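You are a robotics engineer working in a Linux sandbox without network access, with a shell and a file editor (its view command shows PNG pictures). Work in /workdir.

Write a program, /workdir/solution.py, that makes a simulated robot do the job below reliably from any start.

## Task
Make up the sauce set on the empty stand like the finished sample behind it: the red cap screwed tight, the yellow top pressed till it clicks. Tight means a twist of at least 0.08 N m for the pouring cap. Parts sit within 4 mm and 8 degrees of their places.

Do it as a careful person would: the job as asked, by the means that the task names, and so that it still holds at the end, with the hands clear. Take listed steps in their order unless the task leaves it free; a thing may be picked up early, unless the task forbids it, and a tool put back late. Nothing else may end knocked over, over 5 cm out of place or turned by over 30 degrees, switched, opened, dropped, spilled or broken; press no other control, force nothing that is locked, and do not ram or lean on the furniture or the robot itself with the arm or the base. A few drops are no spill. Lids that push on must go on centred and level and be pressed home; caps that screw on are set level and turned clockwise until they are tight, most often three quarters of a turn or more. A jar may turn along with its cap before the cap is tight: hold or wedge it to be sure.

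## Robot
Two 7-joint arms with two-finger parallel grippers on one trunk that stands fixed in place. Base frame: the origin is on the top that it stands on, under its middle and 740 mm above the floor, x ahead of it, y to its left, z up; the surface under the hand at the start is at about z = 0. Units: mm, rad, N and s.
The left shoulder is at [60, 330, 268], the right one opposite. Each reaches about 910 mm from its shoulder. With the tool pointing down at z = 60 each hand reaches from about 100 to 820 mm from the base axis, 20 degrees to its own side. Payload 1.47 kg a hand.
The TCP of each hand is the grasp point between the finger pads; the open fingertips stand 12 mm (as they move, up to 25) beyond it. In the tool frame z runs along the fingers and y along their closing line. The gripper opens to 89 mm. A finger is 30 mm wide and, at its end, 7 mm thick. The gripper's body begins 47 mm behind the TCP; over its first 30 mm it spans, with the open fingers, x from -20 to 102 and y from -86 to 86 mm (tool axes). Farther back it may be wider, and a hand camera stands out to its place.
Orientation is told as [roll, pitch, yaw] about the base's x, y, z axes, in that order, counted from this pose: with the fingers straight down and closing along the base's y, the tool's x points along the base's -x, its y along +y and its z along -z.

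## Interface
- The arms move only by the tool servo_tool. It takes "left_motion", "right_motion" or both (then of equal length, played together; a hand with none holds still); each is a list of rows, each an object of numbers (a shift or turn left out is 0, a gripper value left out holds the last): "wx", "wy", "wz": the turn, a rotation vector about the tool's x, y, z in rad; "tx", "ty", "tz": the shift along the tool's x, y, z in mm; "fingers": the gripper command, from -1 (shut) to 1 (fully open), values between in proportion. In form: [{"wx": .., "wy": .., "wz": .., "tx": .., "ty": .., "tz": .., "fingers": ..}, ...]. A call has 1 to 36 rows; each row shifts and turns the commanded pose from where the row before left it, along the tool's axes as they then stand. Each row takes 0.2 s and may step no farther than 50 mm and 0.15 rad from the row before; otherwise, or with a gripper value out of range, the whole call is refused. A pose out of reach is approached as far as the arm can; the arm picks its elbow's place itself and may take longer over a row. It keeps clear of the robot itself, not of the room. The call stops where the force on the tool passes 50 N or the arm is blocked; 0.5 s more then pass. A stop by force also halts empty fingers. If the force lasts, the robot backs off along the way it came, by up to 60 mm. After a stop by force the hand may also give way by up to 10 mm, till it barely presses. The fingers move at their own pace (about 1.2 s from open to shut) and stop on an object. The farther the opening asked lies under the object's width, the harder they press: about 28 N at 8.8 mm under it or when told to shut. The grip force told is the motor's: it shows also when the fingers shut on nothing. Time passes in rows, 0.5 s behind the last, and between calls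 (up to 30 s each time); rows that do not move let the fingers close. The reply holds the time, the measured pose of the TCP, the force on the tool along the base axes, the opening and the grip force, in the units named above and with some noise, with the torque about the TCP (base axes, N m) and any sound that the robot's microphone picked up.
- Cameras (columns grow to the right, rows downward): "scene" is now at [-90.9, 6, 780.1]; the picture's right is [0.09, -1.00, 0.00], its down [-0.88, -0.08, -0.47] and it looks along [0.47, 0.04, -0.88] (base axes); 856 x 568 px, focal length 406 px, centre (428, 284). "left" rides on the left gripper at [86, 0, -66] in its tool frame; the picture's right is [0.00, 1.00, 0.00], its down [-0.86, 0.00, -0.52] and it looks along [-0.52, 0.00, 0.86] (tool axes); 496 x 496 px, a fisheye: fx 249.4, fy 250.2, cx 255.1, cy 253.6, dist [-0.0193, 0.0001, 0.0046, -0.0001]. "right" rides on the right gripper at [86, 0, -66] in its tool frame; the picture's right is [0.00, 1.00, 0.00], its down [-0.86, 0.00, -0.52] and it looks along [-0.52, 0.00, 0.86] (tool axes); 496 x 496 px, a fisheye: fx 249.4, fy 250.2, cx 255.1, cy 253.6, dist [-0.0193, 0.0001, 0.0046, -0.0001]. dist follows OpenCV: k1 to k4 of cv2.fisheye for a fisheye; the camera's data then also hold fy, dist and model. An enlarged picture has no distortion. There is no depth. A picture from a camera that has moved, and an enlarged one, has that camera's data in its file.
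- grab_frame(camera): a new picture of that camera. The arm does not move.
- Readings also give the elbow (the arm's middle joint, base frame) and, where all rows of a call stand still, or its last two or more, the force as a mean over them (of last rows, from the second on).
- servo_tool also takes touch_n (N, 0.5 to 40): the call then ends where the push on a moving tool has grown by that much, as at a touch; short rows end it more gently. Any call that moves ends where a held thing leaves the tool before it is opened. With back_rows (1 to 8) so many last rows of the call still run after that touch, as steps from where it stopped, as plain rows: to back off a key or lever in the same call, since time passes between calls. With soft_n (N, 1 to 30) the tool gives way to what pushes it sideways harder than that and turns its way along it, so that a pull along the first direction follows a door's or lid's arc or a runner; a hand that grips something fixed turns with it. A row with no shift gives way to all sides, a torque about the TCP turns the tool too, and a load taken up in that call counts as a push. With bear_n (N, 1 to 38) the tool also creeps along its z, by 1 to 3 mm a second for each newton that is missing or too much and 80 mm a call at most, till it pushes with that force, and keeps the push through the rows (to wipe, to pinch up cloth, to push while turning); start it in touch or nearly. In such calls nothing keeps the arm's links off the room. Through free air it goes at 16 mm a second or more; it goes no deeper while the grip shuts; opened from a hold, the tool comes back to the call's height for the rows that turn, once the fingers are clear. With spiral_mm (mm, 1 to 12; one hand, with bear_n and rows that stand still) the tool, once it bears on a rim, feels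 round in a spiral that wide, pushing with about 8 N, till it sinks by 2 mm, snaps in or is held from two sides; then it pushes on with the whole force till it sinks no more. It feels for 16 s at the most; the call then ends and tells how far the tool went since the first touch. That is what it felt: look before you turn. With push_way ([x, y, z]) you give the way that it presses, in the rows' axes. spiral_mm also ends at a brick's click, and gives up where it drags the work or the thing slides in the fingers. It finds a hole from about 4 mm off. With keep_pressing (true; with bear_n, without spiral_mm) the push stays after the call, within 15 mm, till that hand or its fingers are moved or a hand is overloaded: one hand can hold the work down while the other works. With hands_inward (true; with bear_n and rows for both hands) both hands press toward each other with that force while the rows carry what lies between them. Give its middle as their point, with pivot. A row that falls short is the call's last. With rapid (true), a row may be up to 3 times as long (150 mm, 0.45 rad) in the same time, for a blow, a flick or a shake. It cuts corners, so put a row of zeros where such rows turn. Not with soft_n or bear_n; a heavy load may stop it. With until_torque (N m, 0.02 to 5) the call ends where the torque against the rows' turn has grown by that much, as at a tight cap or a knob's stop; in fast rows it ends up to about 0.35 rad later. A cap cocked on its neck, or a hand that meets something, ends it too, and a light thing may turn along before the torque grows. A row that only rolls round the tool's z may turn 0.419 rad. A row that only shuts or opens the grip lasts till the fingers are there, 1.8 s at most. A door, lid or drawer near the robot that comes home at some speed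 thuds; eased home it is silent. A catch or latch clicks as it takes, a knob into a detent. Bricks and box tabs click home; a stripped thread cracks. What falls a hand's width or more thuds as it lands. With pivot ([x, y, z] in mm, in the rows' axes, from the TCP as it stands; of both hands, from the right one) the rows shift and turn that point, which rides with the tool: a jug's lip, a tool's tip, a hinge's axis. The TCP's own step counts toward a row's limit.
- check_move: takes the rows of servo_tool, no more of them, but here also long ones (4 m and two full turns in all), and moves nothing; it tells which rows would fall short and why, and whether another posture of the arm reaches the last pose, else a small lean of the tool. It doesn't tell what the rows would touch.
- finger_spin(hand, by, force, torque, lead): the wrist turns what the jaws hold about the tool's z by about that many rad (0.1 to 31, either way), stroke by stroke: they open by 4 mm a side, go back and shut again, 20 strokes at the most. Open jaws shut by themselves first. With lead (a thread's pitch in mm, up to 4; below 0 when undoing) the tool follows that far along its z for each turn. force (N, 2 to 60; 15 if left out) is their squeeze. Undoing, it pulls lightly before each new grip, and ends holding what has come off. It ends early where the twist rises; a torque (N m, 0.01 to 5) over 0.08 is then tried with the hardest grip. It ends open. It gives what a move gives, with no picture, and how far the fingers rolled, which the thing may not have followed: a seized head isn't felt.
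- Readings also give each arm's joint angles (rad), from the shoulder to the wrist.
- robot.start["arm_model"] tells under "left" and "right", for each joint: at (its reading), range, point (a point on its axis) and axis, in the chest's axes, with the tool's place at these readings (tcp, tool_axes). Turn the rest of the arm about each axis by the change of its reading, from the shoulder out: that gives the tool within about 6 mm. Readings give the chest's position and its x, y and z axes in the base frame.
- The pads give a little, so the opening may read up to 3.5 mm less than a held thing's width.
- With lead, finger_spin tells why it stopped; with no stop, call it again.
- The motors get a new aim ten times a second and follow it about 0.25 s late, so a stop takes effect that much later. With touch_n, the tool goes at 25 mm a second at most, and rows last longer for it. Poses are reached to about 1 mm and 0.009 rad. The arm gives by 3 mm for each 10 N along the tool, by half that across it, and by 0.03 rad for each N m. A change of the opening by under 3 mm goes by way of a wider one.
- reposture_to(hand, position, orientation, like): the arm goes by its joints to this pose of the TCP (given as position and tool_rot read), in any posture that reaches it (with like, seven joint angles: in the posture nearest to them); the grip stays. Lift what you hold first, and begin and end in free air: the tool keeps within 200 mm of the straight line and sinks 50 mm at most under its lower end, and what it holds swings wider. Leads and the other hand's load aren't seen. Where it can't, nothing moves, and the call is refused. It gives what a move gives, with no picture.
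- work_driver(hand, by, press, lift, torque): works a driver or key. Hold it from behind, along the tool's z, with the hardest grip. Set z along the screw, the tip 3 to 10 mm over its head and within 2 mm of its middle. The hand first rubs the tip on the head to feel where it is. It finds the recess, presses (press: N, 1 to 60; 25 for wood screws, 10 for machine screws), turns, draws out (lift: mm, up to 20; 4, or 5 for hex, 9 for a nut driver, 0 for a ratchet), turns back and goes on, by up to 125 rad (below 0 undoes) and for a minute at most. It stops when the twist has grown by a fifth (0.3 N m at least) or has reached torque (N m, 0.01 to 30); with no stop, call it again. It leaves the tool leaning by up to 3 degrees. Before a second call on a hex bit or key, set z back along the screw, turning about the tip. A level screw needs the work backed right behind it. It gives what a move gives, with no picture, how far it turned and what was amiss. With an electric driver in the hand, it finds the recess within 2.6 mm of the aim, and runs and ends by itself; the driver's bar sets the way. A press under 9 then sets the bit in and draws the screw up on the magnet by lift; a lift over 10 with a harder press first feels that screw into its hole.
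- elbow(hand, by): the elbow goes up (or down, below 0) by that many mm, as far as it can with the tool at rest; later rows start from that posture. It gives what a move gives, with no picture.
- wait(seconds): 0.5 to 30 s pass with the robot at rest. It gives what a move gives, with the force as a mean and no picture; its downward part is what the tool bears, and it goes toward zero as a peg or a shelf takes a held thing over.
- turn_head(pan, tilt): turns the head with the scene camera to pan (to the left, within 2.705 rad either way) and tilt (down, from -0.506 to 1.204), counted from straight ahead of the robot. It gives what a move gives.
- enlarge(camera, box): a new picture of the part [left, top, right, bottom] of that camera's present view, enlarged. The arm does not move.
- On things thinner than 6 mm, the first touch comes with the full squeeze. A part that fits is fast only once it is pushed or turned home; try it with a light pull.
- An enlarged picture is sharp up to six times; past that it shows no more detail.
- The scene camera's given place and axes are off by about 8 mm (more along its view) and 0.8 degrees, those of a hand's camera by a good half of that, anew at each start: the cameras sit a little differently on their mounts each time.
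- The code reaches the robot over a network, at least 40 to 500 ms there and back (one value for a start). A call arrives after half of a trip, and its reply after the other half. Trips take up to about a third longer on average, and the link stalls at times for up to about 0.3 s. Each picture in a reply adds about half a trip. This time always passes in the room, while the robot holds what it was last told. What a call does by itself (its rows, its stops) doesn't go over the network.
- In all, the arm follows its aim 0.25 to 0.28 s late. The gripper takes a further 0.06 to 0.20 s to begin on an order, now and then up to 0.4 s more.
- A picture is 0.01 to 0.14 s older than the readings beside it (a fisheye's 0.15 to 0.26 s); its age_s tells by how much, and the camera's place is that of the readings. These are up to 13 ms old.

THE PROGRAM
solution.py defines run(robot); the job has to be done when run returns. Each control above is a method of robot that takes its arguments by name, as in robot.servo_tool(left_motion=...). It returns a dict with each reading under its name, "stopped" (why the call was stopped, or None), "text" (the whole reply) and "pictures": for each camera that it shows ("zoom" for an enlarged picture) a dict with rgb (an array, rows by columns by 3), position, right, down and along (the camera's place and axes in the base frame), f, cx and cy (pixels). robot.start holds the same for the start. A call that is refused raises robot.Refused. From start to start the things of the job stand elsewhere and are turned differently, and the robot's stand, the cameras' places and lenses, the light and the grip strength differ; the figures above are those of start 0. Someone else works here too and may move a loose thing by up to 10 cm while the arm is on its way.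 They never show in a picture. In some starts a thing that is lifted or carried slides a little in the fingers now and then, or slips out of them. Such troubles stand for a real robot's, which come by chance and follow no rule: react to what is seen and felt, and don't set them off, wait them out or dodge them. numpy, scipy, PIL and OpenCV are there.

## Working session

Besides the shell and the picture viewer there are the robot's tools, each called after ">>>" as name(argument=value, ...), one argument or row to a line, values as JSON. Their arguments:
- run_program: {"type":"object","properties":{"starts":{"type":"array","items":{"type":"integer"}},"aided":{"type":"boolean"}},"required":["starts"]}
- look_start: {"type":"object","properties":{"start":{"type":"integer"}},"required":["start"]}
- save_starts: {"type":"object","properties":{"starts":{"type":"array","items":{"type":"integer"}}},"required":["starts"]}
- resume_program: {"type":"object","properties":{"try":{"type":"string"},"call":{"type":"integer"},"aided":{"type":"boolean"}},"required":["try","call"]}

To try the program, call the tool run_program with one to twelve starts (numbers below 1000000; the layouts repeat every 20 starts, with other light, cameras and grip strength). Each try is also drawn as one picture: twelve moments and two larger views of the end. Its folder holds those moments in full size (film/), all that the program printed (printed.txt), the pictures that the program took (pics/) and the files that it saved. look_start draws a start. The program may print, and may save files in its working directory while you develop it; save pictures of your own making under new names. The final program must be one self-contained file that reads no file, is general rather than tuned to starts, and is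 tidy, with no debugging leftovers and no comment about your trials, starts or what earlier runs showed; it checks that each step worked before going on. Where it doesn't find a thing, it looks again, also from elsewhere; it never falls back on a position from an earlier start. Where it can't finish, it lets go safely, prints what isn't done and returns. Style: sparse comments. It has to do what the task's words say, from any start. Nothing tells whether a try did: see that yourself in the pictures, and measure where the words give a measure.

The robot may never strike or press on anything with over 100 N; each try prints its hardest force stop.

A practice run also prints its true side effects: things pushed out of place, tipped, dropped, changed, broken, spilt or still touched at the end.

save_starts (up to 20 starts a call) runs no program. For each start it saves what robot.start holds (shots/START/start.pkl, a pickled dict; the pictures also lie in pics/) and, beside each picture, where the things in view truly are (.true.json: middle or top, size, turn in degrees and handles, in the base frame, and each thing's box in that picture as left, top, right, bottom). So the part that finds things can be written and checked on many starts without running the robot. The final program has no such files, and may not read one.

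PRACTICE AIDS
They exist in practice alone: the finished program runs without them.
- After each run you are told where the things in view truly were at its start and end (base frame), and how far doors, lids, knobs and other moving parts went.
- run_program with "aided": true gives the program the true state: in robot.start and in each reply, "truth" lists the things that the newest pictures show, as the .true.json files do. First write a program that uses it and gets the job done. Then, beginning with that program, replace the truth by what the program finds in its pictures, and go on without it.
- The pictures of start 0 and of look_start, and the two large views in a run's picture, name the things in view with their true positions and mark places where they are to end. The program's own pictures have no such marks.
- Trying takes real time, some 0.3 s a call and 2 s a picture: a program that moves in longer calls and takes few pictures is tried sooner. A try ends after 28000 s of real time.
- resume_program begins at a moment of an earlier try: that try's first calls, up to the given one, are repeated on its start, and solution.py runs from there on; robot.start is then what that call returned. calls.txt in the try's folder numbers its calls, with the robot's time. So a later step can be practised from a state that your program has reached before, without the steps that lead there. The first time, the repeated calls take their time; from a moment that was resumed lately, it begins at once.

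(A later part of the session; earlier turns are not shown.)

```bash
cd /workdir && cat src/a_geometry.py src/b_vision.py
```

```text
"""Make up the sauce set on the empty stand like the finished sample behind it.

Poses are 4 x 4 matrices in the base frame; a thing's origin is the middle of its foot.
"""
from functools import lru_cache
from operator import itemgetter

import cv2
import numpy as np
from numpy.linalg import inv, norm
from scipy.optimize import least_squares

rad = np.radians
first, second = itemgetter(0), itemgetter(1)


class Trouble(Exception):
    """A step did not work."""


# ---------------------------------------------------------------- geometry

def frame(position=(0, 0, 0), turn=(0, 0, 0)):
    pose = np.eye(4)
    pose[:3, :3] = cv2.Rodrigues(np.array(turn, float))[0]
    pose[:3, 3] = position
    return pose


def upright(position, yaw=0.0):
    return frame(position, (0, 0, yaw))


def raised(pose, height):
    return frame((0, 0, height)) @ pose


def apply(pose, points):
    return points @ pose[:3, :3].T + pose[:3, 3]


def turn_of(pose):
    m = pose[:3, :3]
    axis = np.array([m[2, 1] - m[1, 2], m[0, 2] - m[2, 0], m[1, 0] - m[0, 1]]) / 2
    return axis * np.arctan2(norm(axis), (np.trace(m) - 1) / 2) / max(norm(axis), 1e-12)


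def yaw_of(pose):
    return np.arctan2(-pose[0, 1], pose[1, 1])


def lean_of(pose):
    return np.arccos(np.clip(pose[2, 2], -1, 1))


def apart(a, b):
    return norm(a[:2, 3] - b[:2, 3])


def wrap(angle, period=2 * np.pi):
    return (angle + period / 2) % period - period / 2


def unit(v):
    return v / np.maximum(norm(v, axis=-1, keepdims=True), 1e-9)


def grid(*axes):
    return np.stack(np.meshgrid(*axes, indexing='ij'), -1).reshape(-1, len(axes))


def span(half, step):
    n = int(round(half / step))
    return np.arange(-n, n + 1) * step


def line(a, b, step=2.0):
    """Points and tangents, side by side in one array like all curves."""
    a, b = np.array(a, float), np.array(b, float)
    n = max(1, int(norm(b - a) / step))
    return np.hstack([a + np.outer((np.arange(n) + 0.5) / n, b - a), np.tile(unit(b - a), (n, 1))])


def ring(radius, centre, count=None):
    count = count or max(12, int(3 * radius))
    a = np.arange(count) * 2 * np.pi / count
    c, s, o = np.cos(a), np.sin(a), np.zeros(count)
    return np.hstack([np.array(centre) + radius * np.stack([c, s, o], 1), np.stack([-s, c, o], 1)])


def loop(corners, step=2.0):
    return np.vstack([line(a, b, step) for a, b in zip(corners, np.roll(corners, -1, 0))])


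def rectangle(x0, x1, y0, y1):
    return np.array([(x0, y0), (x1, y0), (x1, y1), (x0, y1)], float)


def level(polygon, z):
    return np.column_stack([polygon, np.full(len(polygon), float(z))])


class Prism:
    """A convex, anticlockwise polygon drawn out from z0 to z1."""

    def __init__(self, polygon, z0, z1, pose=np.eye(4), step=4.0):
        low, high = apply(pose, level(polygon, z0)), apply(pose, level(polygon, z1))
        axis = pose[:3, 2]
        self.normals = np.vstack([unit(np.cross(np.roll(low, -1, 0) - low, axis)), axis, -axis])
        self.offsets = (self.normals * np.vstack([low, high[0], low[0]])).sum(1)
        self.edges = np.vstack([loop(low, step), loop(high, step)] + [line(a, b, step) for a, b in zip(low, high)])
        self.points = np.vstack([low, high, self.edges[:, :3]])

    def distance(self, points):
        return (points @ self.normals.T - self.offsets).max(-1)

    def outline(self, eye):
        return self.edges


def box(x0, x1, y0, y1, z0, z1, **options):
    return Prism(rectangle(x0, x1, y0, y1), z0, z1, **options)


class Round:
    """A solid of revolution: (radius, z, colour of the face that follows), from the foot up."""

    def __init__(self, *nodes):
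        self.nodes = np.array([(0, nodes[0][1])] + [n[:2] for n in nodes] + [(0, nodes[-1][1])], float)
        self.colours = [None] + [n[2] for n in nodes]
        self.steps = np.diff(self.nodes, axis=0)
        self.normals = unit(self.steps[:, ::-1] * [1, -1])
        self.points = np.vstack([ring(r, (0, 0, z), 16)[:, :3] for r, z in self.nodes[1:-1]])

    def distance(self, points):
        rel = np.stack([norm(points[..., :2], axis=-1), points[..., 2]], -1)[..., None, :] - self.nodes[:-1]
        along = np.clip((rel * self.steps).sum(-1) / (self.steps ** 2).sum(-1), 0, 1)
        gap = norm(rel - along[..., None] * self.steps, axis=-1).min(-1)
        beside = (rel[..., 1] >= 0) != (rel[..., 1] >= self.steps[:, 1])
        crossings = beside & ((rel * self.normals).sum(-1) * self.steps[:, 1] < 0)
        return np.where(crossings.sum(-1) % 2, -gap, gap)

    def face_normals(self, face, circle):
        return np.column_stack([circle[:, [4, 3]] * [1, -1] * self.normals[face, 0],
                                np.full(len(circle), self.normals[face, 1])])

    def outline(self, eye):
        curves = []
        for i in range(1, len(self.nodes) - 1):
            (r, z), (r1, z1), (out, up) = self.nodes[i], self.nodes[i + 1], self.normals[i]
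            circle = ring(r, (0, 0, z))
            before, after = ((self.face_normals(f, circle) * (eye - circle[:, :3])).sum(1) > 0 for f in (i - 1, i))
            curves.append(circle[before | after if self.colours[i - 1] != self.colours[i] else before != after])
            cosine = (r - up / out * (eye[2] - z)) / max(norm(eye[:2]), 1) if out > 0.1 else 1
            if abs(cosine) < 1:
                for a in np.arctan2(eye[1], eye[0]) + np.arccos(cosine) * np.array([1, -1]):
                    way = np.array([np.cos(a), np.sin(a)])
                    curves.append(line((*r * way, z), (*r1 * way, z1)))
        return np.vstack(curves)

    def patches(self):
        for i, colour in enumerate(self.colours):
            if colour in COLOURS:
                for share in (0.3, 0.7) if norm(self.steps[i]) > 8 else (0.5,):
                    r, z = self.nodes[i] + share * self.steps[i]
                    circle = ring(r, (0, 0, z), 10)
                    yield colour, np.hstack([circle[:, :3], self.face_normals(i, circle)])


class Shape:
    """Solids with their visible edges, further curves, solids without clear edges, and coloured patches."""

    def __init__(self, *solids, curves=(), blurred=(), patches=None, border=None):
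        self.solids, self.curves, self.blurred = solids, list(curves), tuple(blurred)
        self.points = np.vstack([s.points for s in solids + self.blurred])
        self.radius, self.height = norm(self.points[:, :2], axis=1).max(), self.points[:, 2].max()
        self.round = isinstance(solids[0], Round)
        self.patches, self.border = patches or {}, border
        if self.round:
            for colour, patch in solids[0].patches():
                self.patches[colour] = np.vstack([self.patches.get(colour, patch[:0]), patch])
            self.border = ring(self.radius + 7 + self.height / 6, (0, 0, self.height / 2), 16)[:, :3]

    def distance(self, points):
        return np.min([s.distance(points) for s in self.solids + self.blurred], 0)

    def outline(self, eye):
        return np.vstack([s.outline(eye) for s in self.solids] + self.curves)


def distances(points, bodies, within=40.0):
    """Signed distance from each point to the nearest (shape, pose); more than `within` counts as that."""
    result = np.full(points.shape[:-1], float(within))
    for shape, pose in bodies:
        local = apply(inv(pose), points)
        near = ((local > shape.points.min(0) - within) & (local < shape.points.max(0) + within)).all(-1)
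        if near.any():
            result[near] = np.minimum(result[near], shape.distance(local[near]))
    return result


def points_of(bodies):
    return np.vstack([apply(pose, shape.points) for shape, pose in bodies])


def clearance(bodies, obstacles):
    return min(distances(points_of(bodies), obstacles).min(), distances(points_of(obstacles), bodies).min())


def facing_up(polygon, z):
    return np.hstack([level(polygon, z), np.tile([0, 0, 1], (len(polygon), 1))])


# ---------------------------------------------------------------- the things

# Mean and spread of (log brightness, log red/green, log blue/green) against the table's colour.
COLOURS = {
    'table': ((0.0, 0.0, 0.01), (0.25, 0.05, 0.06)),
    'red': ((-0.65, 0.9, 0.13), (0.45, 0.3, 0.2)),
    'yellow': ((-0.05, -0.05, -0.6), (0.45, 0.12, 0.35)),
    'green': ((-0.85, -0.42, -0.18), (0.35, 0.2, 0.15)),
    'chili': ((-0.4, 0.5, 0.05), (0.25, 0.1, 0.08)),
    'blue': ((-0.3, -0.4, 0.65), (0.4, 0.18, 0.18)),
    'slate': ((-0.65, -0.14, 0.33), (0.3, 0.12, 0.18)),
    'mustard': ((-0.25, -0.02, -0.5), (0.3, 0.08, 0.45)),
    'white': ((0.2, -0.1, 0.22), (0.3, 0.07, 0.1)),
    'sauce': ((-1.0, 0.1, 0.28), (0.55, 0.18, 0.13)),
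    'ochre': ((-0.75, 0.1, -0.33), (0.3, 0.07, 0.12)),
    'picks': ((-0.7, -0.03, 0.04), (0.3, 0.07, 0.12)),
    'walnut': ((-0.85, 0.08, 0.28), (0.6, 0.17, 0.11)),
}

# Where each part belongs on the stand.
HOMES = {
    'tin': upright((-24, -16, 10), np.pi / 2),
    'bottle': frame((-92, -16, 10)),
    'pot': frame((40, -16, 10)),
    'picks': frame((100, -16, 10)),
    'lid': frame((40, -16, 49)),
    'cap': frame((-92, -16, 84)),
    'top': frame((-24, -16, 62)),
    'sign': frame((0, 34, 10)),
}


def tablet(z):
    corners = np.array([(-23, 0), (23, 0), (23, 104), (0, 116), (-23, 104)], float)
    return Prism(corners, -3, 3, frame((0, 0, z), (np.pi / 2, 0, 0)), 2.0)


def fence(x, y, z):
    return loop(level(rectangle(-x, x, -y, y), z), x / 4)[:, :3]


SHAPES = {
    'bottle': Shape(Round((23, 0, 'foot'), (24, 1.5, 'foot'), (24, 30, 'slate'), (24, 42, 'stripes'),
                          (24, 53.1, 'white'), (24, 57, 'white'), (23, 63, 'white'), (21, 69, 'white'),
                          (17, 73.5, 'white'), (12.4, 74.2, 'neck'), (12.4, 86.4, 'neck'), (9.4, 87.2, 'sauce'))),
    'cap': Shape(Round((17.2, 0, 'red'), (17.2, 16.8, 'red'), (16, 18.2, 'red'), (7, 18.8, 'red'), (2.8, 34, 'red')),
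                 curves=[ring(17.2, (0, 0, 16.8)), ring(7, (0, 0, 18.8)), ring(1.75, (0, 0, 34))]),
    'tin': Shape(Round((17.3, 0, 'green'), (18, 1, 'green'), (18, 52, 'shoulder'), (14.6, 52.2, 'neck'),
                       (14.8, 60.3, 'rim'), (13.1, 60.8, 'chili'))),
    'top': Shape(Round((18.5, 0, 'yellow'), (18.5, 12.7, 'yellow'), (17.6, 14, 'yellow')),
                 curves=[ring(17.6, (0, 0, 14))]),
    'pot': Shape(Round((19.1, 0, 'slate'), (20, 1, 'slate'), (20, 46, 'blue'), (17, 46, 'inside'),
                       (16, 34.5, 'mustard'))),
    'lid': Shape(Round((20.3, 7.3, 'blue'), (20.5, 9.3, 'blue'), (6, 13, 'blue'), (7.3, 22.5, 'blue'),
                       (5.5, 27, 'blue')), blurred=[Round((15, 0, None), (15, 7, None))]),
    'picks': Shape(Round((14, 0, 'ochre'), (14, 48, 'rim')), blurred=[Round((10, 48, None), (10, 64, None))],
                   patches={'picks': facing_up(ring(4, (0, 0, 0), 6)[:, :2], 58)}),
    'sign': Shape(tablet(0)),
    'holder': Shape(box(-35, 35, -30, 30, 0, 8), box(-35, 35, -18, -4, 8, 24), box(-35, 35, 4, 18, 8, 24)),
    'stand': Shape(box(-128, 128, -50, 50, 0, 30, step=5.0),
                   curves=[ring(radius + 1, (*HOMES[name][:2, 3], 30))
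                           for name, radius in (('bottle', 24), ('tin', 18), ('pot', 20), ('picks', 14))]
                   + [loop(level(rectangle(-24, 24, 30, 38), 30))],
                   patches={'walnut': facing_up(grid(span(116, 29), span(38, 19)), 26)}, border=fence(148, 70, 15)),
    'card': Shape(box(-85, 85, -28, 28, 0, 70, step=10.0)),
}
SHAPES['signpost'] = Shape(*SHAPES['holder'].solids, tablet(8), border=fence(48, 43, 8),
                           patches={'walnut': facing_up(grid(span(26, 13), span(22, 11)), 10)})
SHAPES['sample'] = Shape(
    *SHAPES['stand'].solids, border=SHAPES['stand'].border,
    blurred=[box(*np.stack([SHAPES[name].points.min(0) - 2, SHAPES[name].points.max(0) + 2], 1).ravel(),
                 pose=home, step=12.0) for name, home in HOMES.items()],
    patches={'walnut': facing_up(grid(span(116, 29), [-50]), 15),
             **{colour: facing_up(HOMES[name][:2, 3] + ring(8, (0, 0, 0), 6)[:, :2], HOMES[name][2, 3] + 14)
                for name, colour in (('cap', 'red'), ('top', 'yellow'), ('lid', 'blue'))}})


# ---------------------------------------------------------------- vision

STRIDES = np.cumsum(np.minimum(0.8 * 1.25 ** np.arange(50), 4 + np.arange(50) / 6))


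class Camera:
    """The camera of a picture; `fix` is the correction of its mount."""

    def __init__(self, picture, fix=np.eye(4)):
        self.picture, self.fisheye = picture, picture.get('model') == 'fisheye'
        self.size = np.array(picture['rgb'].shape[1::-1])
        u, _, vt = np.linalg.svd(np.column_stack([picture[k] for k in ('right', 'down', 'along')]))
        self.given = frame(picture['position'])
        self.given[:3, :3] = u @ vt
        self.mount(fix)

    def mount(self, fix):
        pose = self.given @ fix
        self.eye, self.inward = pose[:3, 3], inv(pose)

    def project(self, points):
        lens, local = self.picture, apply(self.inward, points)
        if self.fisheye:
            off = np.maximum(norm(local[..., :2], axis=-1), 1e-9)
            angle = np.arctan2(off, local[..., 2])
            scale = angle * np.polyval([*lens['dist'][::-1], 1], angle ** 2) / off
        else:
            scale = 1 / np.maximum(local[..., 2], 1)
        focal = np.array([lens['f'], lens.get('fy', lens['f'])])
        return local[..., :2] * scale[..., None] * focal + [lens['cx'] - 0.5, lens['cy'] - 0.5]

    def shows(self, pixels):
        inside = ((pixels > 3) & (pixels < self.size - 4)).all(-1)
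        if self.fisheye:
            inside &= norm(pixels - [self.picture['cx'], self.picture['cy']], axis=-1) < 1.02 * self.picture['f']
        return inside

    def scale(self, pose):
        """Pixels for a millimetre at that place."""
        return self.picture['f'] / norm(pose[:3, 3] - self.eye)

    def box(self, points):
        """The part of the picture that holds the points, in the picture's proportions."""
        pixels = self.project(points)
        low, high = pixels.min(0), pixels.max(0)
        half = np.clip(((high - low) / self.size).max(), 0.1, 1) * self.size / 2
        middle = np.clip((low + high) / 2, half, self.size - half)
        return [int(round(v)) for v in np.r_[middle - half, middle + half]]


class View(Camera):
    """A picture to measure in; `blockers` are parts of the robot that may be in the way."""

    def __init__(self, picture, fix=np.eye(4), blockers=()):
        super().__init__(picture, fix)
        self.blockers, self.cache = list(blockers), {}
        self.rgb = picture['rgb'].astype(np.float32)
        self.lab = cv2.GaussianBlur(cv2.cvtColor(self.rgb / 255, cv2.COLOR_RGB2Lab), (0, 0), 0.7)

    @staticmethod
    def sample(image, pixels):
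        flat = pixels.reshape(-1, 2).astype(np.float32)
        padded = np.pad(flat, ((0, -len(flat) % 512), (0, 0))).reshape(-1, 512, 2)
        values = cv2.remap(image, padded, None, cv2.INTER_LINEAR, borderMode=cv2.BORDER_REPLICATE)
        return values.reshape(-1, *image.shape[2:])[:len(flat)].reshape(pixels.shape[:-1] + image.shape[2:])

    def tones(self):
        """Log brightness and two log colour ratios of each pixel, against the table's."""
        if 'tones' not in self.cache:
            r, g, b = cv2.split(np.log(cv2.GaussianBlur(self.rgb, (0, 0), 0.7) + 10))
            tones = cv2.merge([(r + g + b) / 3, r - g, b - g])
            pixels = self.project(level(grid(np.arange(100, 520, 12), span(460, 12)), 0))
            table = self.sample(tones, pixels[self.shows(pixels)])
            wooden = table[:, 2] < np.percentile(table[:, 2], 60)
            self.cache['tones'] = tones - np.median(table[wooden], 0)
        return self.cache['tones']

    def likeness(self, colour):
        if colour not in self.cache:
            mean, spread = np.array(COLOURS[colour], np.float32)
            self.cache[colour] = 1 / (1 + (((self.tones() - mean) / spread) ** 2).sum(-1) ** 2 / 25)
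            if colour != 'table':
                self.cache[colour] *= 1 - self.likeness('table')
        return self.cache[colour]

    def grain(self, blur):
        """The direction of the edges near each pixel as a doubled angle, of length 1 at a clear edge."""
        blur = round(max(1.0, blur) * 2) / 2
        if blur not in self.cache:
            fine = max(0.6, blur / 2.5)
            smooth = cv2.GaussianBlur(self.lab, (0, 0), fine)
            gx, gy = (cv2.Sobel(smooth, cv2.CV_32F, *d, scale=fine / 8) for d in ((1, 0), (0, 1)))
            xx, yy, xy = (cv2.GaussianBlur(p.sum(-1), (0, 0), blur * 0.7) for p in (gx * gx, gy * gy, gx * gy))
            self.cache[blur] = cv2.merge([xx - yy, 2 * xy]) / (xx + yy + 0.6)[..., None]
        return self.cache[blur]

    def depths(self, points, bodies, steps):
        """How close the lines of sight to the points come to the bodies, probed at `steps` from the points."""
        sight = self.eye - points
        probes = points[:, None] + unit(sight)[:, None] * steps[..., None]
        between = (steps > 0) & (steps < norm(sight, axis=1)[:, None] - 20)
        return np.where(between, distances(probes, bodies, 5), 5).min(1)

    def in_sight(self, points, others, margin=-0.5):
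        near_lens = norm(self.eye - points, axis=1)[:, None] - np.arange(25, 150, 3)
        return (self.shows(self.project(points)) & (self.depths(points, others, STRIDES) > margin)
                & (self.depths(points, self.blockers, near_lens) > 1))

    def exposure(self, shape, pose, others):
        """The share of a thing that nothing else hides."""
        points = shape.points[::len(shape.points) // 40 + 1] * [0.8, 0.8, 0.85] + [0, 0, 5]
        return self.in_sight(apply(pose, points), others, 4).mean()

    def visible(self, shape, pose, others=()):
        """The edges of a thing that this camera can see, in the thing's frame."""
        curve = shape.outline(apply(inv(pose), self.eye))
        points = apply(pose, curve[:, :3])
        free = self.depths(points, [(shape, pose)], STRIDES) > -0.15
        return curve[free][self.in_sight(points[free], others)]

    def across(self, pose, curve):
        """Pixels of a curve and its normals in the picture."""
        pixels = self.project(apply(pose, curve[:, :3]))
        tangent = unit(self.project(apply(pose, curve[:, :3] + 0.1 * curve[:, 3:])) - pixels)
        return pixels, tangent[:, ::-1] * [-1, 1]

    def edges(self, pose, curve, reach):
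        """For each point of a curve the edge found across it within `reach` mm: pixel, normal, weight."""
        pixels, normals = self.across(pose, curve)
        reach = max(1.5, reach * self.scale(pose))
        offsets = np.arange(-int(reach) - 3, int(reach) + 4)
        probes = pixels[:, None] + offsets[:, None] * normals[:, None]
        side = normals[:, None, ::-1] * [1, -1]
        profile = np.mean([self.sample(self.lab, probes + s * side) for s in (-1.2, 0, 1.2)], 0)
        slope = norm(profile[:, 2:] - profile[:, :-2], axis=2) / 2
        left, mid, right = slope[:, :-2], slope[:, 1:-1], slope[:, 2:]
        places = offsets[2:-2] + 0.5 * (left - right) / np.minimum(left - 2 * mid + right, -1e-6)
        merit = np.sqrt(mid) * ((mid >= left) & (mid > right)) * np.exp(-np.minimum(places / reach, 9) ** 2)
        best = np.arange(len(curve)), merit.argmax(1)
        weight = (merit[best] > 0) * np.clip((mid[best] - 0.4) / 1.5, 0, 1)
        return pixels + np.clip(places[best], -reach - 2, reach + 2)[:, None] * normals, normals, weight

    def agreement(self, pose, curve, blur, shifts=np.zeros((1, 3))):
        """How well the picture's edges run along a curve, for each shift of it."""
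        if len(curve) < 12:
            return np.zeros(len(shifts))
        _, n = self.across(pose, curve)
        doubled = np.column_stack([n[:, 0] ** 2 - n[:, 1] ** 2, 2 * n[:, 0] * n[:, 1]])
        pixels = self.project(apply(pose, curve[:, :3]) + shifts[:, None])
        return (self.sample(self.grain(blur * self.scale(pose)), pixels) * doubled).sum(-1).mean(-1)

    def colouring(self, shape, pose, shifts=np.zeros((1, 3))):
        """How well the colours suit a thing, for each shift of it."""
        sight = unit(self.eye - pose[:3, 3] - shifts)
        border = self.project(apply(pose, shape.border) + shifts[:, None])
        scores = []
        for colour, patch in shape.patches.items():
            pixels = self.project(apply(pose, patch[:, :3]) + shifts[:, None])
            facing = np.maximum(sight @ (patch[:, 3:] @ pose[:3, :3].T).T, 0) + 1e-3
            within = (self.sample(self.likeness(colour), pixels) * self.shows(pixels) * facing).sum(1) / facing.sum(1)
            scores.append(within * (1 - self.sample(self.likeness(colour), border).mean(1)))
        return np.prod(np.array(scores) + 0.02, 0) ** (1 / len(scores))


def snap(view, shape, pose, reach, spins=(0,), others=(), step=2.0):
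    """The best fit to the edges on a grid of level shifts and turns around a pose."""
    shifts = level(grid(span(reach, step), span(reach, step)), 0)
    best = -1, pose
    for spin in spins:
        turned = pose @ upright((0, 0, 0), spin)
        scores = view.agreement(turned, view.visible(shape, turned, others), step * 0.7, shifts)
        if scores.max() > best[0]:
            best = scores.max(), frame(shifts[scores.argmax()]) @ turned
    return best[1]


def misfits(view, pose, curve, found):
    pixels, normals, weight = found
    error = ((view.project(apply(pose, curve[:, :3])) - pixels) * normals).sum(1)
    return weight * error / max(0.5, 0.15 * view.scale(pose))


def refine(view, shape, pose, slack, others=(), basis=None, reaches=(3, 1.5, 0.8)):
    """Fit a pose to the edges. `slack` is how far it may shift and turn along the axes of `basis`."""
    slack = np.array(slack, float)
    free = slack > 0
    basis = frame(pose[:3, 3]) if basis is None else basis
    start = inv(basis) @ pose

    def moved(x):
        twist = np.zeros(6)
        twist[free] = x * slack[free]
        return basis @ frame(twist[:3], twist[3:]) @ start

    x = np.zeros(free.sum())
    for reach in reaches:
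        curve = view.visible(shape, moved(x), others)
        if len(curve) < 12:
            return pose, 0.0
        found = view.edges(moved(x), curve, reach)
        x = least_squares(lambda x: np.r_[misfits(view, moved(x), curve, found), np.tile(x / 2, 16)],
                          x, loss='cauchy', f_scale=max(1.0, reach), xtol=1e-3).x
    return moved(x), view.agreement(moved(x), curve, 0.4)[0]


def fit_standing(view, shape, pose, reach=12, others=(), sweep=0.12):
    pose = snap(view, shape, pose, reach, (0,) if shape.round else span(sweep, 4 / shape.radius), others)
    return refine(view, shape, pose, (9, 9, 0, 0, 0, 0 if shape.round else 0.1), others)


def judge(view, shape, pose, others, sweep=0.12):
    """Fit a thing that stands near a pose; the merit tells how well edges and colours bear it out."""
    pose, support = fit_standing(view, shape, pose, 14, others, sweep)
    return max(support, 0) * np.sqrt(view.colouring(shape, pose)[0]), pose


def candidates(view, shape, places, others, count=3):
    """Likely poses of a thing standing at one of `places`, as (merit, pose)."""
    places, oblong = places[view.shows(view.project(places))], shape.radius > 99
    yaws = np.arange(36 if oblong else 1) * rad(10)
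    scores = np.array([view.colouring(shape, upright((0, 0, 0), yaw), places) for yaw in yaws])
    found = []
    for _ in range(8 * count):
        if len(found) >= count or scores.max(initial=0) < 0.15:
            break
        k, i = np.unravel_index(scores.argmax(), scores.shape)
        scores[:, norm(places - places[i], axis=1) < shape.radius] = 0
        if view.exposure(shape, upright(places[i], yaws[k]), others) > 0.6:
            found.append(max((judge(view, shape, upright(places[i], yaws[k] + flip), others, 0.12 if oblong else 1.6)
                              for flip in ((0, np.pi) if oblong else (0,))), key=first))
    return [(merit, pose) for merit, pose in found if view.exposure(shape, pose, others) > 0.7]


def fit_mount(views, shape, pose):
    """Solve for a camera's mount and the pose of a thing that it saw from several places."""
    def place(x):
        for view in views:
            view.mount(frame(x[:3], x[3:6] / 300))
        return frame((x[6], x[7], 0)) @ pose @ upright((0, 0, 0), x[8] / 100)

    def residuals(x, sights):
        now = place(x)
        return np.concatenate([misfits(view, now, *sight) for view, sight in zip(views, sights)] + [x[:6] / 3])

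    x = np.zeros(9)
    guesses = [fit_standing(view, shape, pose, 24)[0] for view in views]
    guesses = [refine(view, shape, guess, (9, 9, 9, 0, 0, 0.1))[0] for view, guess in zip(views, guesses)]
    for softness in (8, 3, 1.5, 1):
        curves = [view.visible(shape, guess) for view, guess in zip(views, guesses)]
        sights = [(curve, view.edges(guess, curve, softness ** 0.5)) for view, guess, curve in zip(views, guesses, curves)]
        x = least_squares(residuals, x, loss='cauchy', f_scale=softness, xtol=1e-4, args=(sights,)).x
        guesses = [place(x)] * len(views)
    support = min(view.agreement(guesses[0], curve, 0.4)[0] for view, curve in zip(views, curves))
    return frame(x[:3], x[3:6] / 300), guesses[0], support


# The ink of the two lines on the tin's label by their height, every three degrees; the back is the same.
LABEL = {41.6: '037766731985554035335307977772694447910', 30.4: '000277677408833441881675456429877750000'}


def face_label(view, pose, others):
    """The tin's pose, turned to where its label is, or None if that can't be read."""
    eye = apply(inv(pose), view.eye)
    angles, turns = np.arctan2(eye[1], eye[0]) + rad(span(56, 1)), rad(span(89, 1))
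    around = 18.1 * np.column_stack([np.cos(angles), np.sin(angles)])
    seen, expected = [], []
    for z, ink in LABEL.items():
        clear = view.in_sight(apply(pose, level(around, z - 3)), others)
        rgb = view.sample(view.rgb, view.project(apply(pose, np.array([level(around[clear], z + d)
                                                                       for d in span(4, 0.5)])))) + 10
        seen.append(np.log(rgb[..., 0] / rgb[..., 1]).mean(0))
        expected.append(np.interp(wrap(angles[clear] - turns[:, None], np.pi), rad(span(57, 3)), list(map(int, ink))))
    seen, expected = np.concatenate(seen), np.hstack(expected)
    if len(seen) < 100:
        return None
    match = unit(expected - expected.mean(1, keepdims=True)) @ unit(seen - seen.mean())
    return pose @ upright((0, 0, 0), turns[match.argmax()]) if match.max() > 0.55 else None
```

```bash
cd /workdir && cat src/c_robot.py src/d_table.py
```

```text
# ---------------------------------------------------------------- the robot

DOWN = frame(turn=(0, np.pi, 0))
HIGH = 250


def tool(position, heading, tilt=0.0):
    """A tool pose: the hand camera lies towards `heading`; `tilt` swings the fingertips that way."""
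    return upright(position, heading + np.pi) @ frame(turn=(0, tilt, 0)) @ DOWN


def heading_of(pose):
    return wrap(yaw_of(pose) + np.pi)


def tip_length(opening):
    """How far the fingertips stand beyond the TCP; they swing on 55 mm links."""
    return np.sqrt(55 ** 2 - (opening / 2 - 9) ** 2) - 30


def fingertips_at(point, heading, tilt, opening):
    return tool(point, heading, tilt) @ frame((0, 0, -tip_length(opening)))


@lru_cache
def gripper(opening):
    """The hand as boxes in the tool frame."""
    y, z = opening / 2, tip_length(opening)
    finger = [(15, y, y + 7.5, z - 40, z), (8, y + 5, y + 12, z - 50, z - 5), (14, y, y + 21, z - 54, z - 38),
              (8, y + 15, y + 35, z - 70, z - 48), (8, 45, min(y + 49, 87), z - 100, z - 58)]
    camera = frame((90, 0, -82), (0, -0.543, 0))
    return Shape(*[box(-x, x, *sorted((side * y0, side * y1)), z0, z1, step=9.0)
                   for x, y0, y1, z0, z1 in finger for side in (1, -1)],
                 box(-25, 32, -52, 52, -90, -47, step=12.0), box(-38, 38, -53, 53, -180, -90, step=15.0),
                 box(-57, -30, -22, 22, -122, -80, step=12.0), box(-50, 50, -50, 50, -300, -180, step=20.0),
                 box(-14, 14, -15, 15, -14, 14, pose=camera, step=9.0),
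                 box(-70, -14, -7, 7, -12, 4, pose=camera, step=12.0))


MAST = Shape(Round((52, 0, None), (52, 42, None), (40, 42, None), (40, 90, None), (22, 90, None), (22, 800, None)),
             box(-90, 70, -25, 25, 85, 104))
PEDESTAL = Shape(Round((64, 0, None), (64, 15, None), (52, 15, None), (52, 150, None), (57, 150, None),
                       (57, 400, None)))


class Rig:
    """The link to the robot and its newest readings."""

    def __init__(self, robot):
        self.robot, self.now, self.sounds = robot, robot.start, ''

    def call(self, control, **arguments):
        try:
            reply = getattr(self.robot, control)(**arguments)
        except self.robot.Refused as refusal:
            raise Trouble(f'{control} was refused: {refusal}') from None
        if 'left_position' in reply:
            self.now = reply
        self.sounds += str(reply.get('heard', ''))
        return reply


class Arm:
    def __init__(self, rig, side):
        self.rig, self.side, self.outward = rig, side, 1 if side == 'left' else -1
        start = rig.robot.start
        model, chest = start['arm_model'][side], np.array(start['chest position'])
        self.zero, self.limits = np.array(model['at']), np.array(model['range'])
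        self.pivots, self.axes = np.array(model['point']) + chest, unit(np.array(model['axis']))
        self.home = frame(np.array(model['tcp']) + chest)
        self.home[:3, :3] = np.array(model['tool_axes']).T
        self.base = self.pivots[0] * [1, 1, 0]
        self.lens, self.lens_held = Camera(start['pictures'][side]), self.pose
        self.fix, self.calibrated, self.parked = np.eye(4), False, False

    def reading(self, name):
        return np.array(self.rig.now[f'{self.side}_{name}'], float)

    @property
    def pose(self):
        roll, pitch, yaw = self.reading('tool_rot')
        return upright(self.reading('position'), yaw) @ frame(turn=(0, pitch, 0)) @ frame(turn=(roll, 0, 0)) @ DOWN

    @property
    def opening(self):
        return float(self.reading('opening'))

    def hand(self):
        return gripper(round(self.opening)), self.pose

    def bearing(self, pose):
        return np.arctan2(pose[1, 3] - self.base[1], pose[0, 3] - self.base[0])

    def forward(self, joints):
        chain, pivots, axes = np.eye(4), [], []
        for pivot, axis, angle in zip(self.pivots, self.axes, joints - self.zero):
            pivots.append(apply(chain, pivot))
            axes.append(chain[:3, :3] @ axis)
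            step = frame(turn=axis * angle)
            step[:3, 3] = pivot - step[:3, :3] @ pivot
            chain = chain @ step
        return chain @ self.home, np.array(pivots), np.array(axes)

    def posture(self, pose):
        """Joint angles for a pose with the elbow up and the wrist unflipped, or None."""
        bearing, sign = self.bearing(pose @ frame((0, 0, -245))), np.sign(self.axes[0, 2])
        plain = np.array([sign * bearing, -0.3, 0, 2.2, 0, 1.2, -sign * wrap(heading_of(pose) - bearing)])
        joints, ease = plain.copy(), np.array([1, 1, 0.4, 1, 0.5, 1, 1])
        for _ in range(40):
            now, pivots, axes = self.forward(joints)
            error = np.r_[(pose[:3, 3] - now[:3, 3]) / 300, turn_of(pose @ inv(now))]
            if abs(error).max() < 2e-3:
                return joints
            jacobian = np.vstack([np.cross(axes, now[:3, 3] - pivots).T / 300, axes.T]) * ease
            step = ease * (jacobian.T @ np.linalg.solve(jacobian @ jacobian.T + 2e-3 * np.eye(6), error))
            joints += step * min(1, 0.4 / abs(step).max())
        return None

    def spine(self, joints):
        """Points along the middle of the arm's links."""
        pivots = self.forward(joints)[1]
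        return np.vstack([line(pivots[a], pivots[b], 20)[:, :3] for a, b in ((1, 3), (3, 4), (4, 6))])

    def strain(self, pose):
        """How awkward a pose is for the arm; infinite if it is out of reach."""
        joints = self.posture(pose)
        if joints is None:
            return np.inf
        margins = np.minimum(joints - self.limits[:, 0], self.limits[:, 1] - joints) * [1, 3, 1, 3, 1, 1, 1]
        margins[3] += 0.2
        from_base = norm(apply(pose, np.array([0, 0, -245]))[:2] - self.base[:2])
        from_mast = norm(self.spine(joints)[:, :2], axis=1).min()
        if margins.min() < 0.25 or from_base < 70 or from_mast < 90:
            return np.inf
        return (3 * max(0, 0.9 - margins.min()) + max(0, 130 - from_base) / 12 + max(0, 150 - from_mast) / 12
                + 0.5 * abs(joints[[2, 4]]).sum() + max(0, -self.outward * pose[1, 3]) / 60)

    def jump(self, pose, opening=89, splits=2):
        """Go by the joints to a pose in free air; this also undoes any drift of the elbow."""
        joints, m = self.posture(pose), pose @ DOWN
        if joints is None:
            raise Trouble('a pose is out of reach')
        angles = [np.arctan2(m[2, 1], m[2, 2]), -np.arcsin(m[2, 0]), np.arctan2(m[1, 0], m[0, 0])]
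        self.parked = False
        try:
            reply = self.rig.call('reposture_to', hand=self.side, position=pose[:3, 3].tolist(),
                                  orientation=[float(a) for a in angles], like=joints.tolist())
        except Trouble:
            if not splits:
                raise
            log('split jump', self.side, self.pose[:3, 3], pose[:3, 3])
            for share in (0.5, 1):
                self.jump(self.path(pose, around=True)(share), opening, splits - 1)
            return
        if reply['stopped'] or norm(self.pose[:3, 3] - pose[:3, 3]) > 15:
            raise Trouble(f'the {self.side} arm did not arrive: {reply["stopped"]}')
        if abs(self.opening - opening) > 2:
            self.fingers(opening)

    def park(self):
        if not self.parked:
            self.rise()
            way = self.outward * 0.9
            self.jump(tool(self.base + [380 * np.cos(way), 380 * np.sin(way), 290], way))
            self.parked = True

    def rows(self, poses):
        steps = [inv(a) @ b for a, b in zip([self.pose] + poses, poses)]
        keys = 'tx', 'ty', 'tz', 'wx', 'wy', 'wz'
        return [dict(zip(keys, np.r_[step[:3, 3], turn_of(step)].tolist())) for step in steps]

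    def servo(self, rows, **options):
        """Play rows. Only a call that is told to feel for something may stop early."""
        self.parked = False
        for i in range(0, len(rows), 36):
            reply = self.rig.call('servo_tool', **{f'{self.side}_motion': rows[i:i + 36]}, **options)
            if any('out of reach' in key for key in reply):
                raise Trouble(f'the {self.side} arm fell short')
            if reply['stopped']:
                if not options:
                    raise Trouble(reply['stopped'])
                break
        return reply

    def can_follow(self, poses):
        reply = self.rig.call('check_move', **{f'{self.side}_motion': self.rows(poses)})
        return not any('fall short' in key for key in reply)

    def path(self, target, around=False):
        """Poses from here to the target by a share from 0 to 1: straight, or around the arm's base."""
        start = self.pose
        if around:
            bearings = [self.bearing(pose) for pose in (start, target)]
            headings = [b + wrap(heading_of(pose) - b) for b, pose in zip(bearings, (start, target))]
            reaches = [norm(pose[:2, 3] - self.base[:2]) for pose in (start, target)]
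        else:
            headings = heading_of(start) + np.array([0, wrap(heading_of(target) - heading_of(start))])
        leans = [upright((0, 0, 0), -h) @ frame(-pose[:3, 3]) @ pose for h, pose in zip(headings, (start, target))]
        swing = turn_of(inv(leans[0]) @ leans[1])

        def at(share):
            mix = [1 - share, share]
            position = np.dot(mix, [start[:3, 3], target[:3, 3]])
            if around:
                bearing = np.dot(mix, bearings)
                position[:2] = self.base[:2] + np.dot(mix, reaches) * np.array([np.cos(bearing), np.sin(bearing)])
            return upright(position, np.dot(mix, headings)) @ leans[0] @ frame(turn=swing * share)
        return at

    def waypoints(self, target):
        return [self.path(target, around=True)(share) for share in np.arange(1, 7) / 6]

    def move(self, target, around=False, step=36, **options):
        at = self.path(target, around)
        pieces = [inv(at(s)) @ at(s + 0.1) for s in np.arange(10) / 10]
        count = int(10 * max(max(norm(m[:3, 3]) / step, norm(turn_of(m)) / 0.135) for m in pieces)) + 1
        weights = [1] * count if options or count == 1 else [0.4] + [1] * count + [0.5, 0.15]
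        rows = self.rows([at(s) for s in np.cumsum(weights) / sum(weights)])
        return self.servo(rows if options else rows + [{}], **options)

    def feel(self, target, force=4.0, step=5):
        """Move until a touch; tells whether there was one."""
        return bool(self.move(target, step=step, touch_n=force)['stopped'])

    def settle(self, target, point=np.zeros(3), within=0.45):
        """Move until a point that rides with the tool is where the target puts it."""
        for _ in range(6):
            if norm((apply(target, point) - apply(self.pose, point)) * [1, 1, 0.4]) < within:
                break
            self.move(target)

    def rise(self, height=HIGH):
        if self.pose[2, 3] < height - 20:
            self.move(raised(self.pose, height - self.pose[2, 3]))

    def fingers(self, opening):
        self.servo([{'fingers': float(np.clip(opening / 44.5 - 1, -1, 1))}])

    def look(self, centre=None, radius=None):
        """A picture of the hand's camera, enlarged if a ball to look at is given."""
        if centre is None:
            picture = self.rig.call('grab_frame', camera=self.side)['pictures'][self.side]
        else:
            self.lens.mount(inv(self.lens.given) @ self.pose @ inv(self.lens_held) @ self.lens.given @ self.fix)
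            ball = centre + radius * np.vstack([self.lens.inward[:2, :3], -self.lens.inward[:2, :3]])
            picture = self.rig.call('enlarge', camera=self.side, box=self.lens.box(ball))['pictures']['zoom']
        return View(picture, self.fix, [self.hand()])


# ---------------------------------------------------------------- what is on the table

# The merit that a find must have; tall things come first, since they hide low ones.
TRUST = {'stand': 0.45, 'sample': 0.4, 'holder': 0.3, 'bottle': 0.36, 'tin': 0.45, 'pot': 0.45, 'picks': 0.42,
         'lid': 0.5, 'cap': 0.48, 'top': 0.5}
UNDER = {'lid': 'pot', 'cap': 'bottle', 'top': 'tin'}


class Table:
    """Where the things are. A rider keeps its place on the thing that carries it."""

    def __init__(self, arms):
        self.poses, self.in_hand = {}, None
        self.riders = {'sign': ('holder', frame((0, 0, 8))), 'card': ('sample', frame((250, 0, 0)))}
        self.fixtures = [(MAST, np.eye(4))] + [(PEDESTAL, frame(arm.base)) for arm in arms]

    def pose(self, name):
        if name not in self.riders:
            return self.poses.get(name)
        carrier, offset = self.riders[name]
        return self.poses[carrier] @ offset if carrier in self.poses else None

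    def put(self, name, pose, carrier=None):
        self.forget(name)
        if carrier:
            self.riders[name] = carrier, inv(self.poses[carrier]) @ pose
        else:
            self.poses[name] = pose

    def forget(self, name):
        self.poses.pop(name, None)
        self.riders.pop(name, None)

    def load(self, carrier):
        return [name for name, (other, _) in self.riders.items() if other == carrier]

    def bodies(self, *without):
        return self.fixtures + [(SHAPES[name], self.pose(name)) for name in SHAPES
                                if name not in without and self.pose(name) is not None]

    def home(self, name):
        if name in UNDER and UNDER[name] in self.load('stand'):
            return self.pose(UNDER[name]) @ inv(HOMES[UNDER[name]]) @ HOMES[name]
        return self.poses['stand'] @ HOMES[name]

    def loose(self):
        return [name for name in TRUST if name not in self.riders and name != self.in_hand
                and (name != 'holder' or self.load(name))]

    def missing(self):
        return [name for name in self.loose() if name not in self.poses]

    def review(self, view, names=None, farthest=540):
        """Bring the loose things up to date with a wide picture."""
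        for name in names or self.loose():
            shape, known = SHAPES['signpost' if name == 'holder' else name], self.poses.get(name)
            others, found = self.bodies(name, *self.load(name)), []
            if known is not None:
                if view.exposure(shape, known, others) < 0.8 or norm(known[:3, 3] - view.eye) > farthest:
                    continue
                found = [judge(view, shape, known, self.bodies(name) if name == 'stand' else others)]
            if not found or found[0][0] < TRUST[name]:
                step = 5 if shape.round else 10
                places = level(grid(np.arange(30, 640, step), span(520, step)), 0)
                found += candidates(view, shape, places[norm(places - view.eye, axis=1) < farthest], others)
            merit, pose = max(found, key=first, default=(0, None))
            if merit > TRUST[name]:
                self.poses[name] = pose
            elif known is not None and found[0][0] < 0.6 * TRUST[name]:
                self.forget(name)
```

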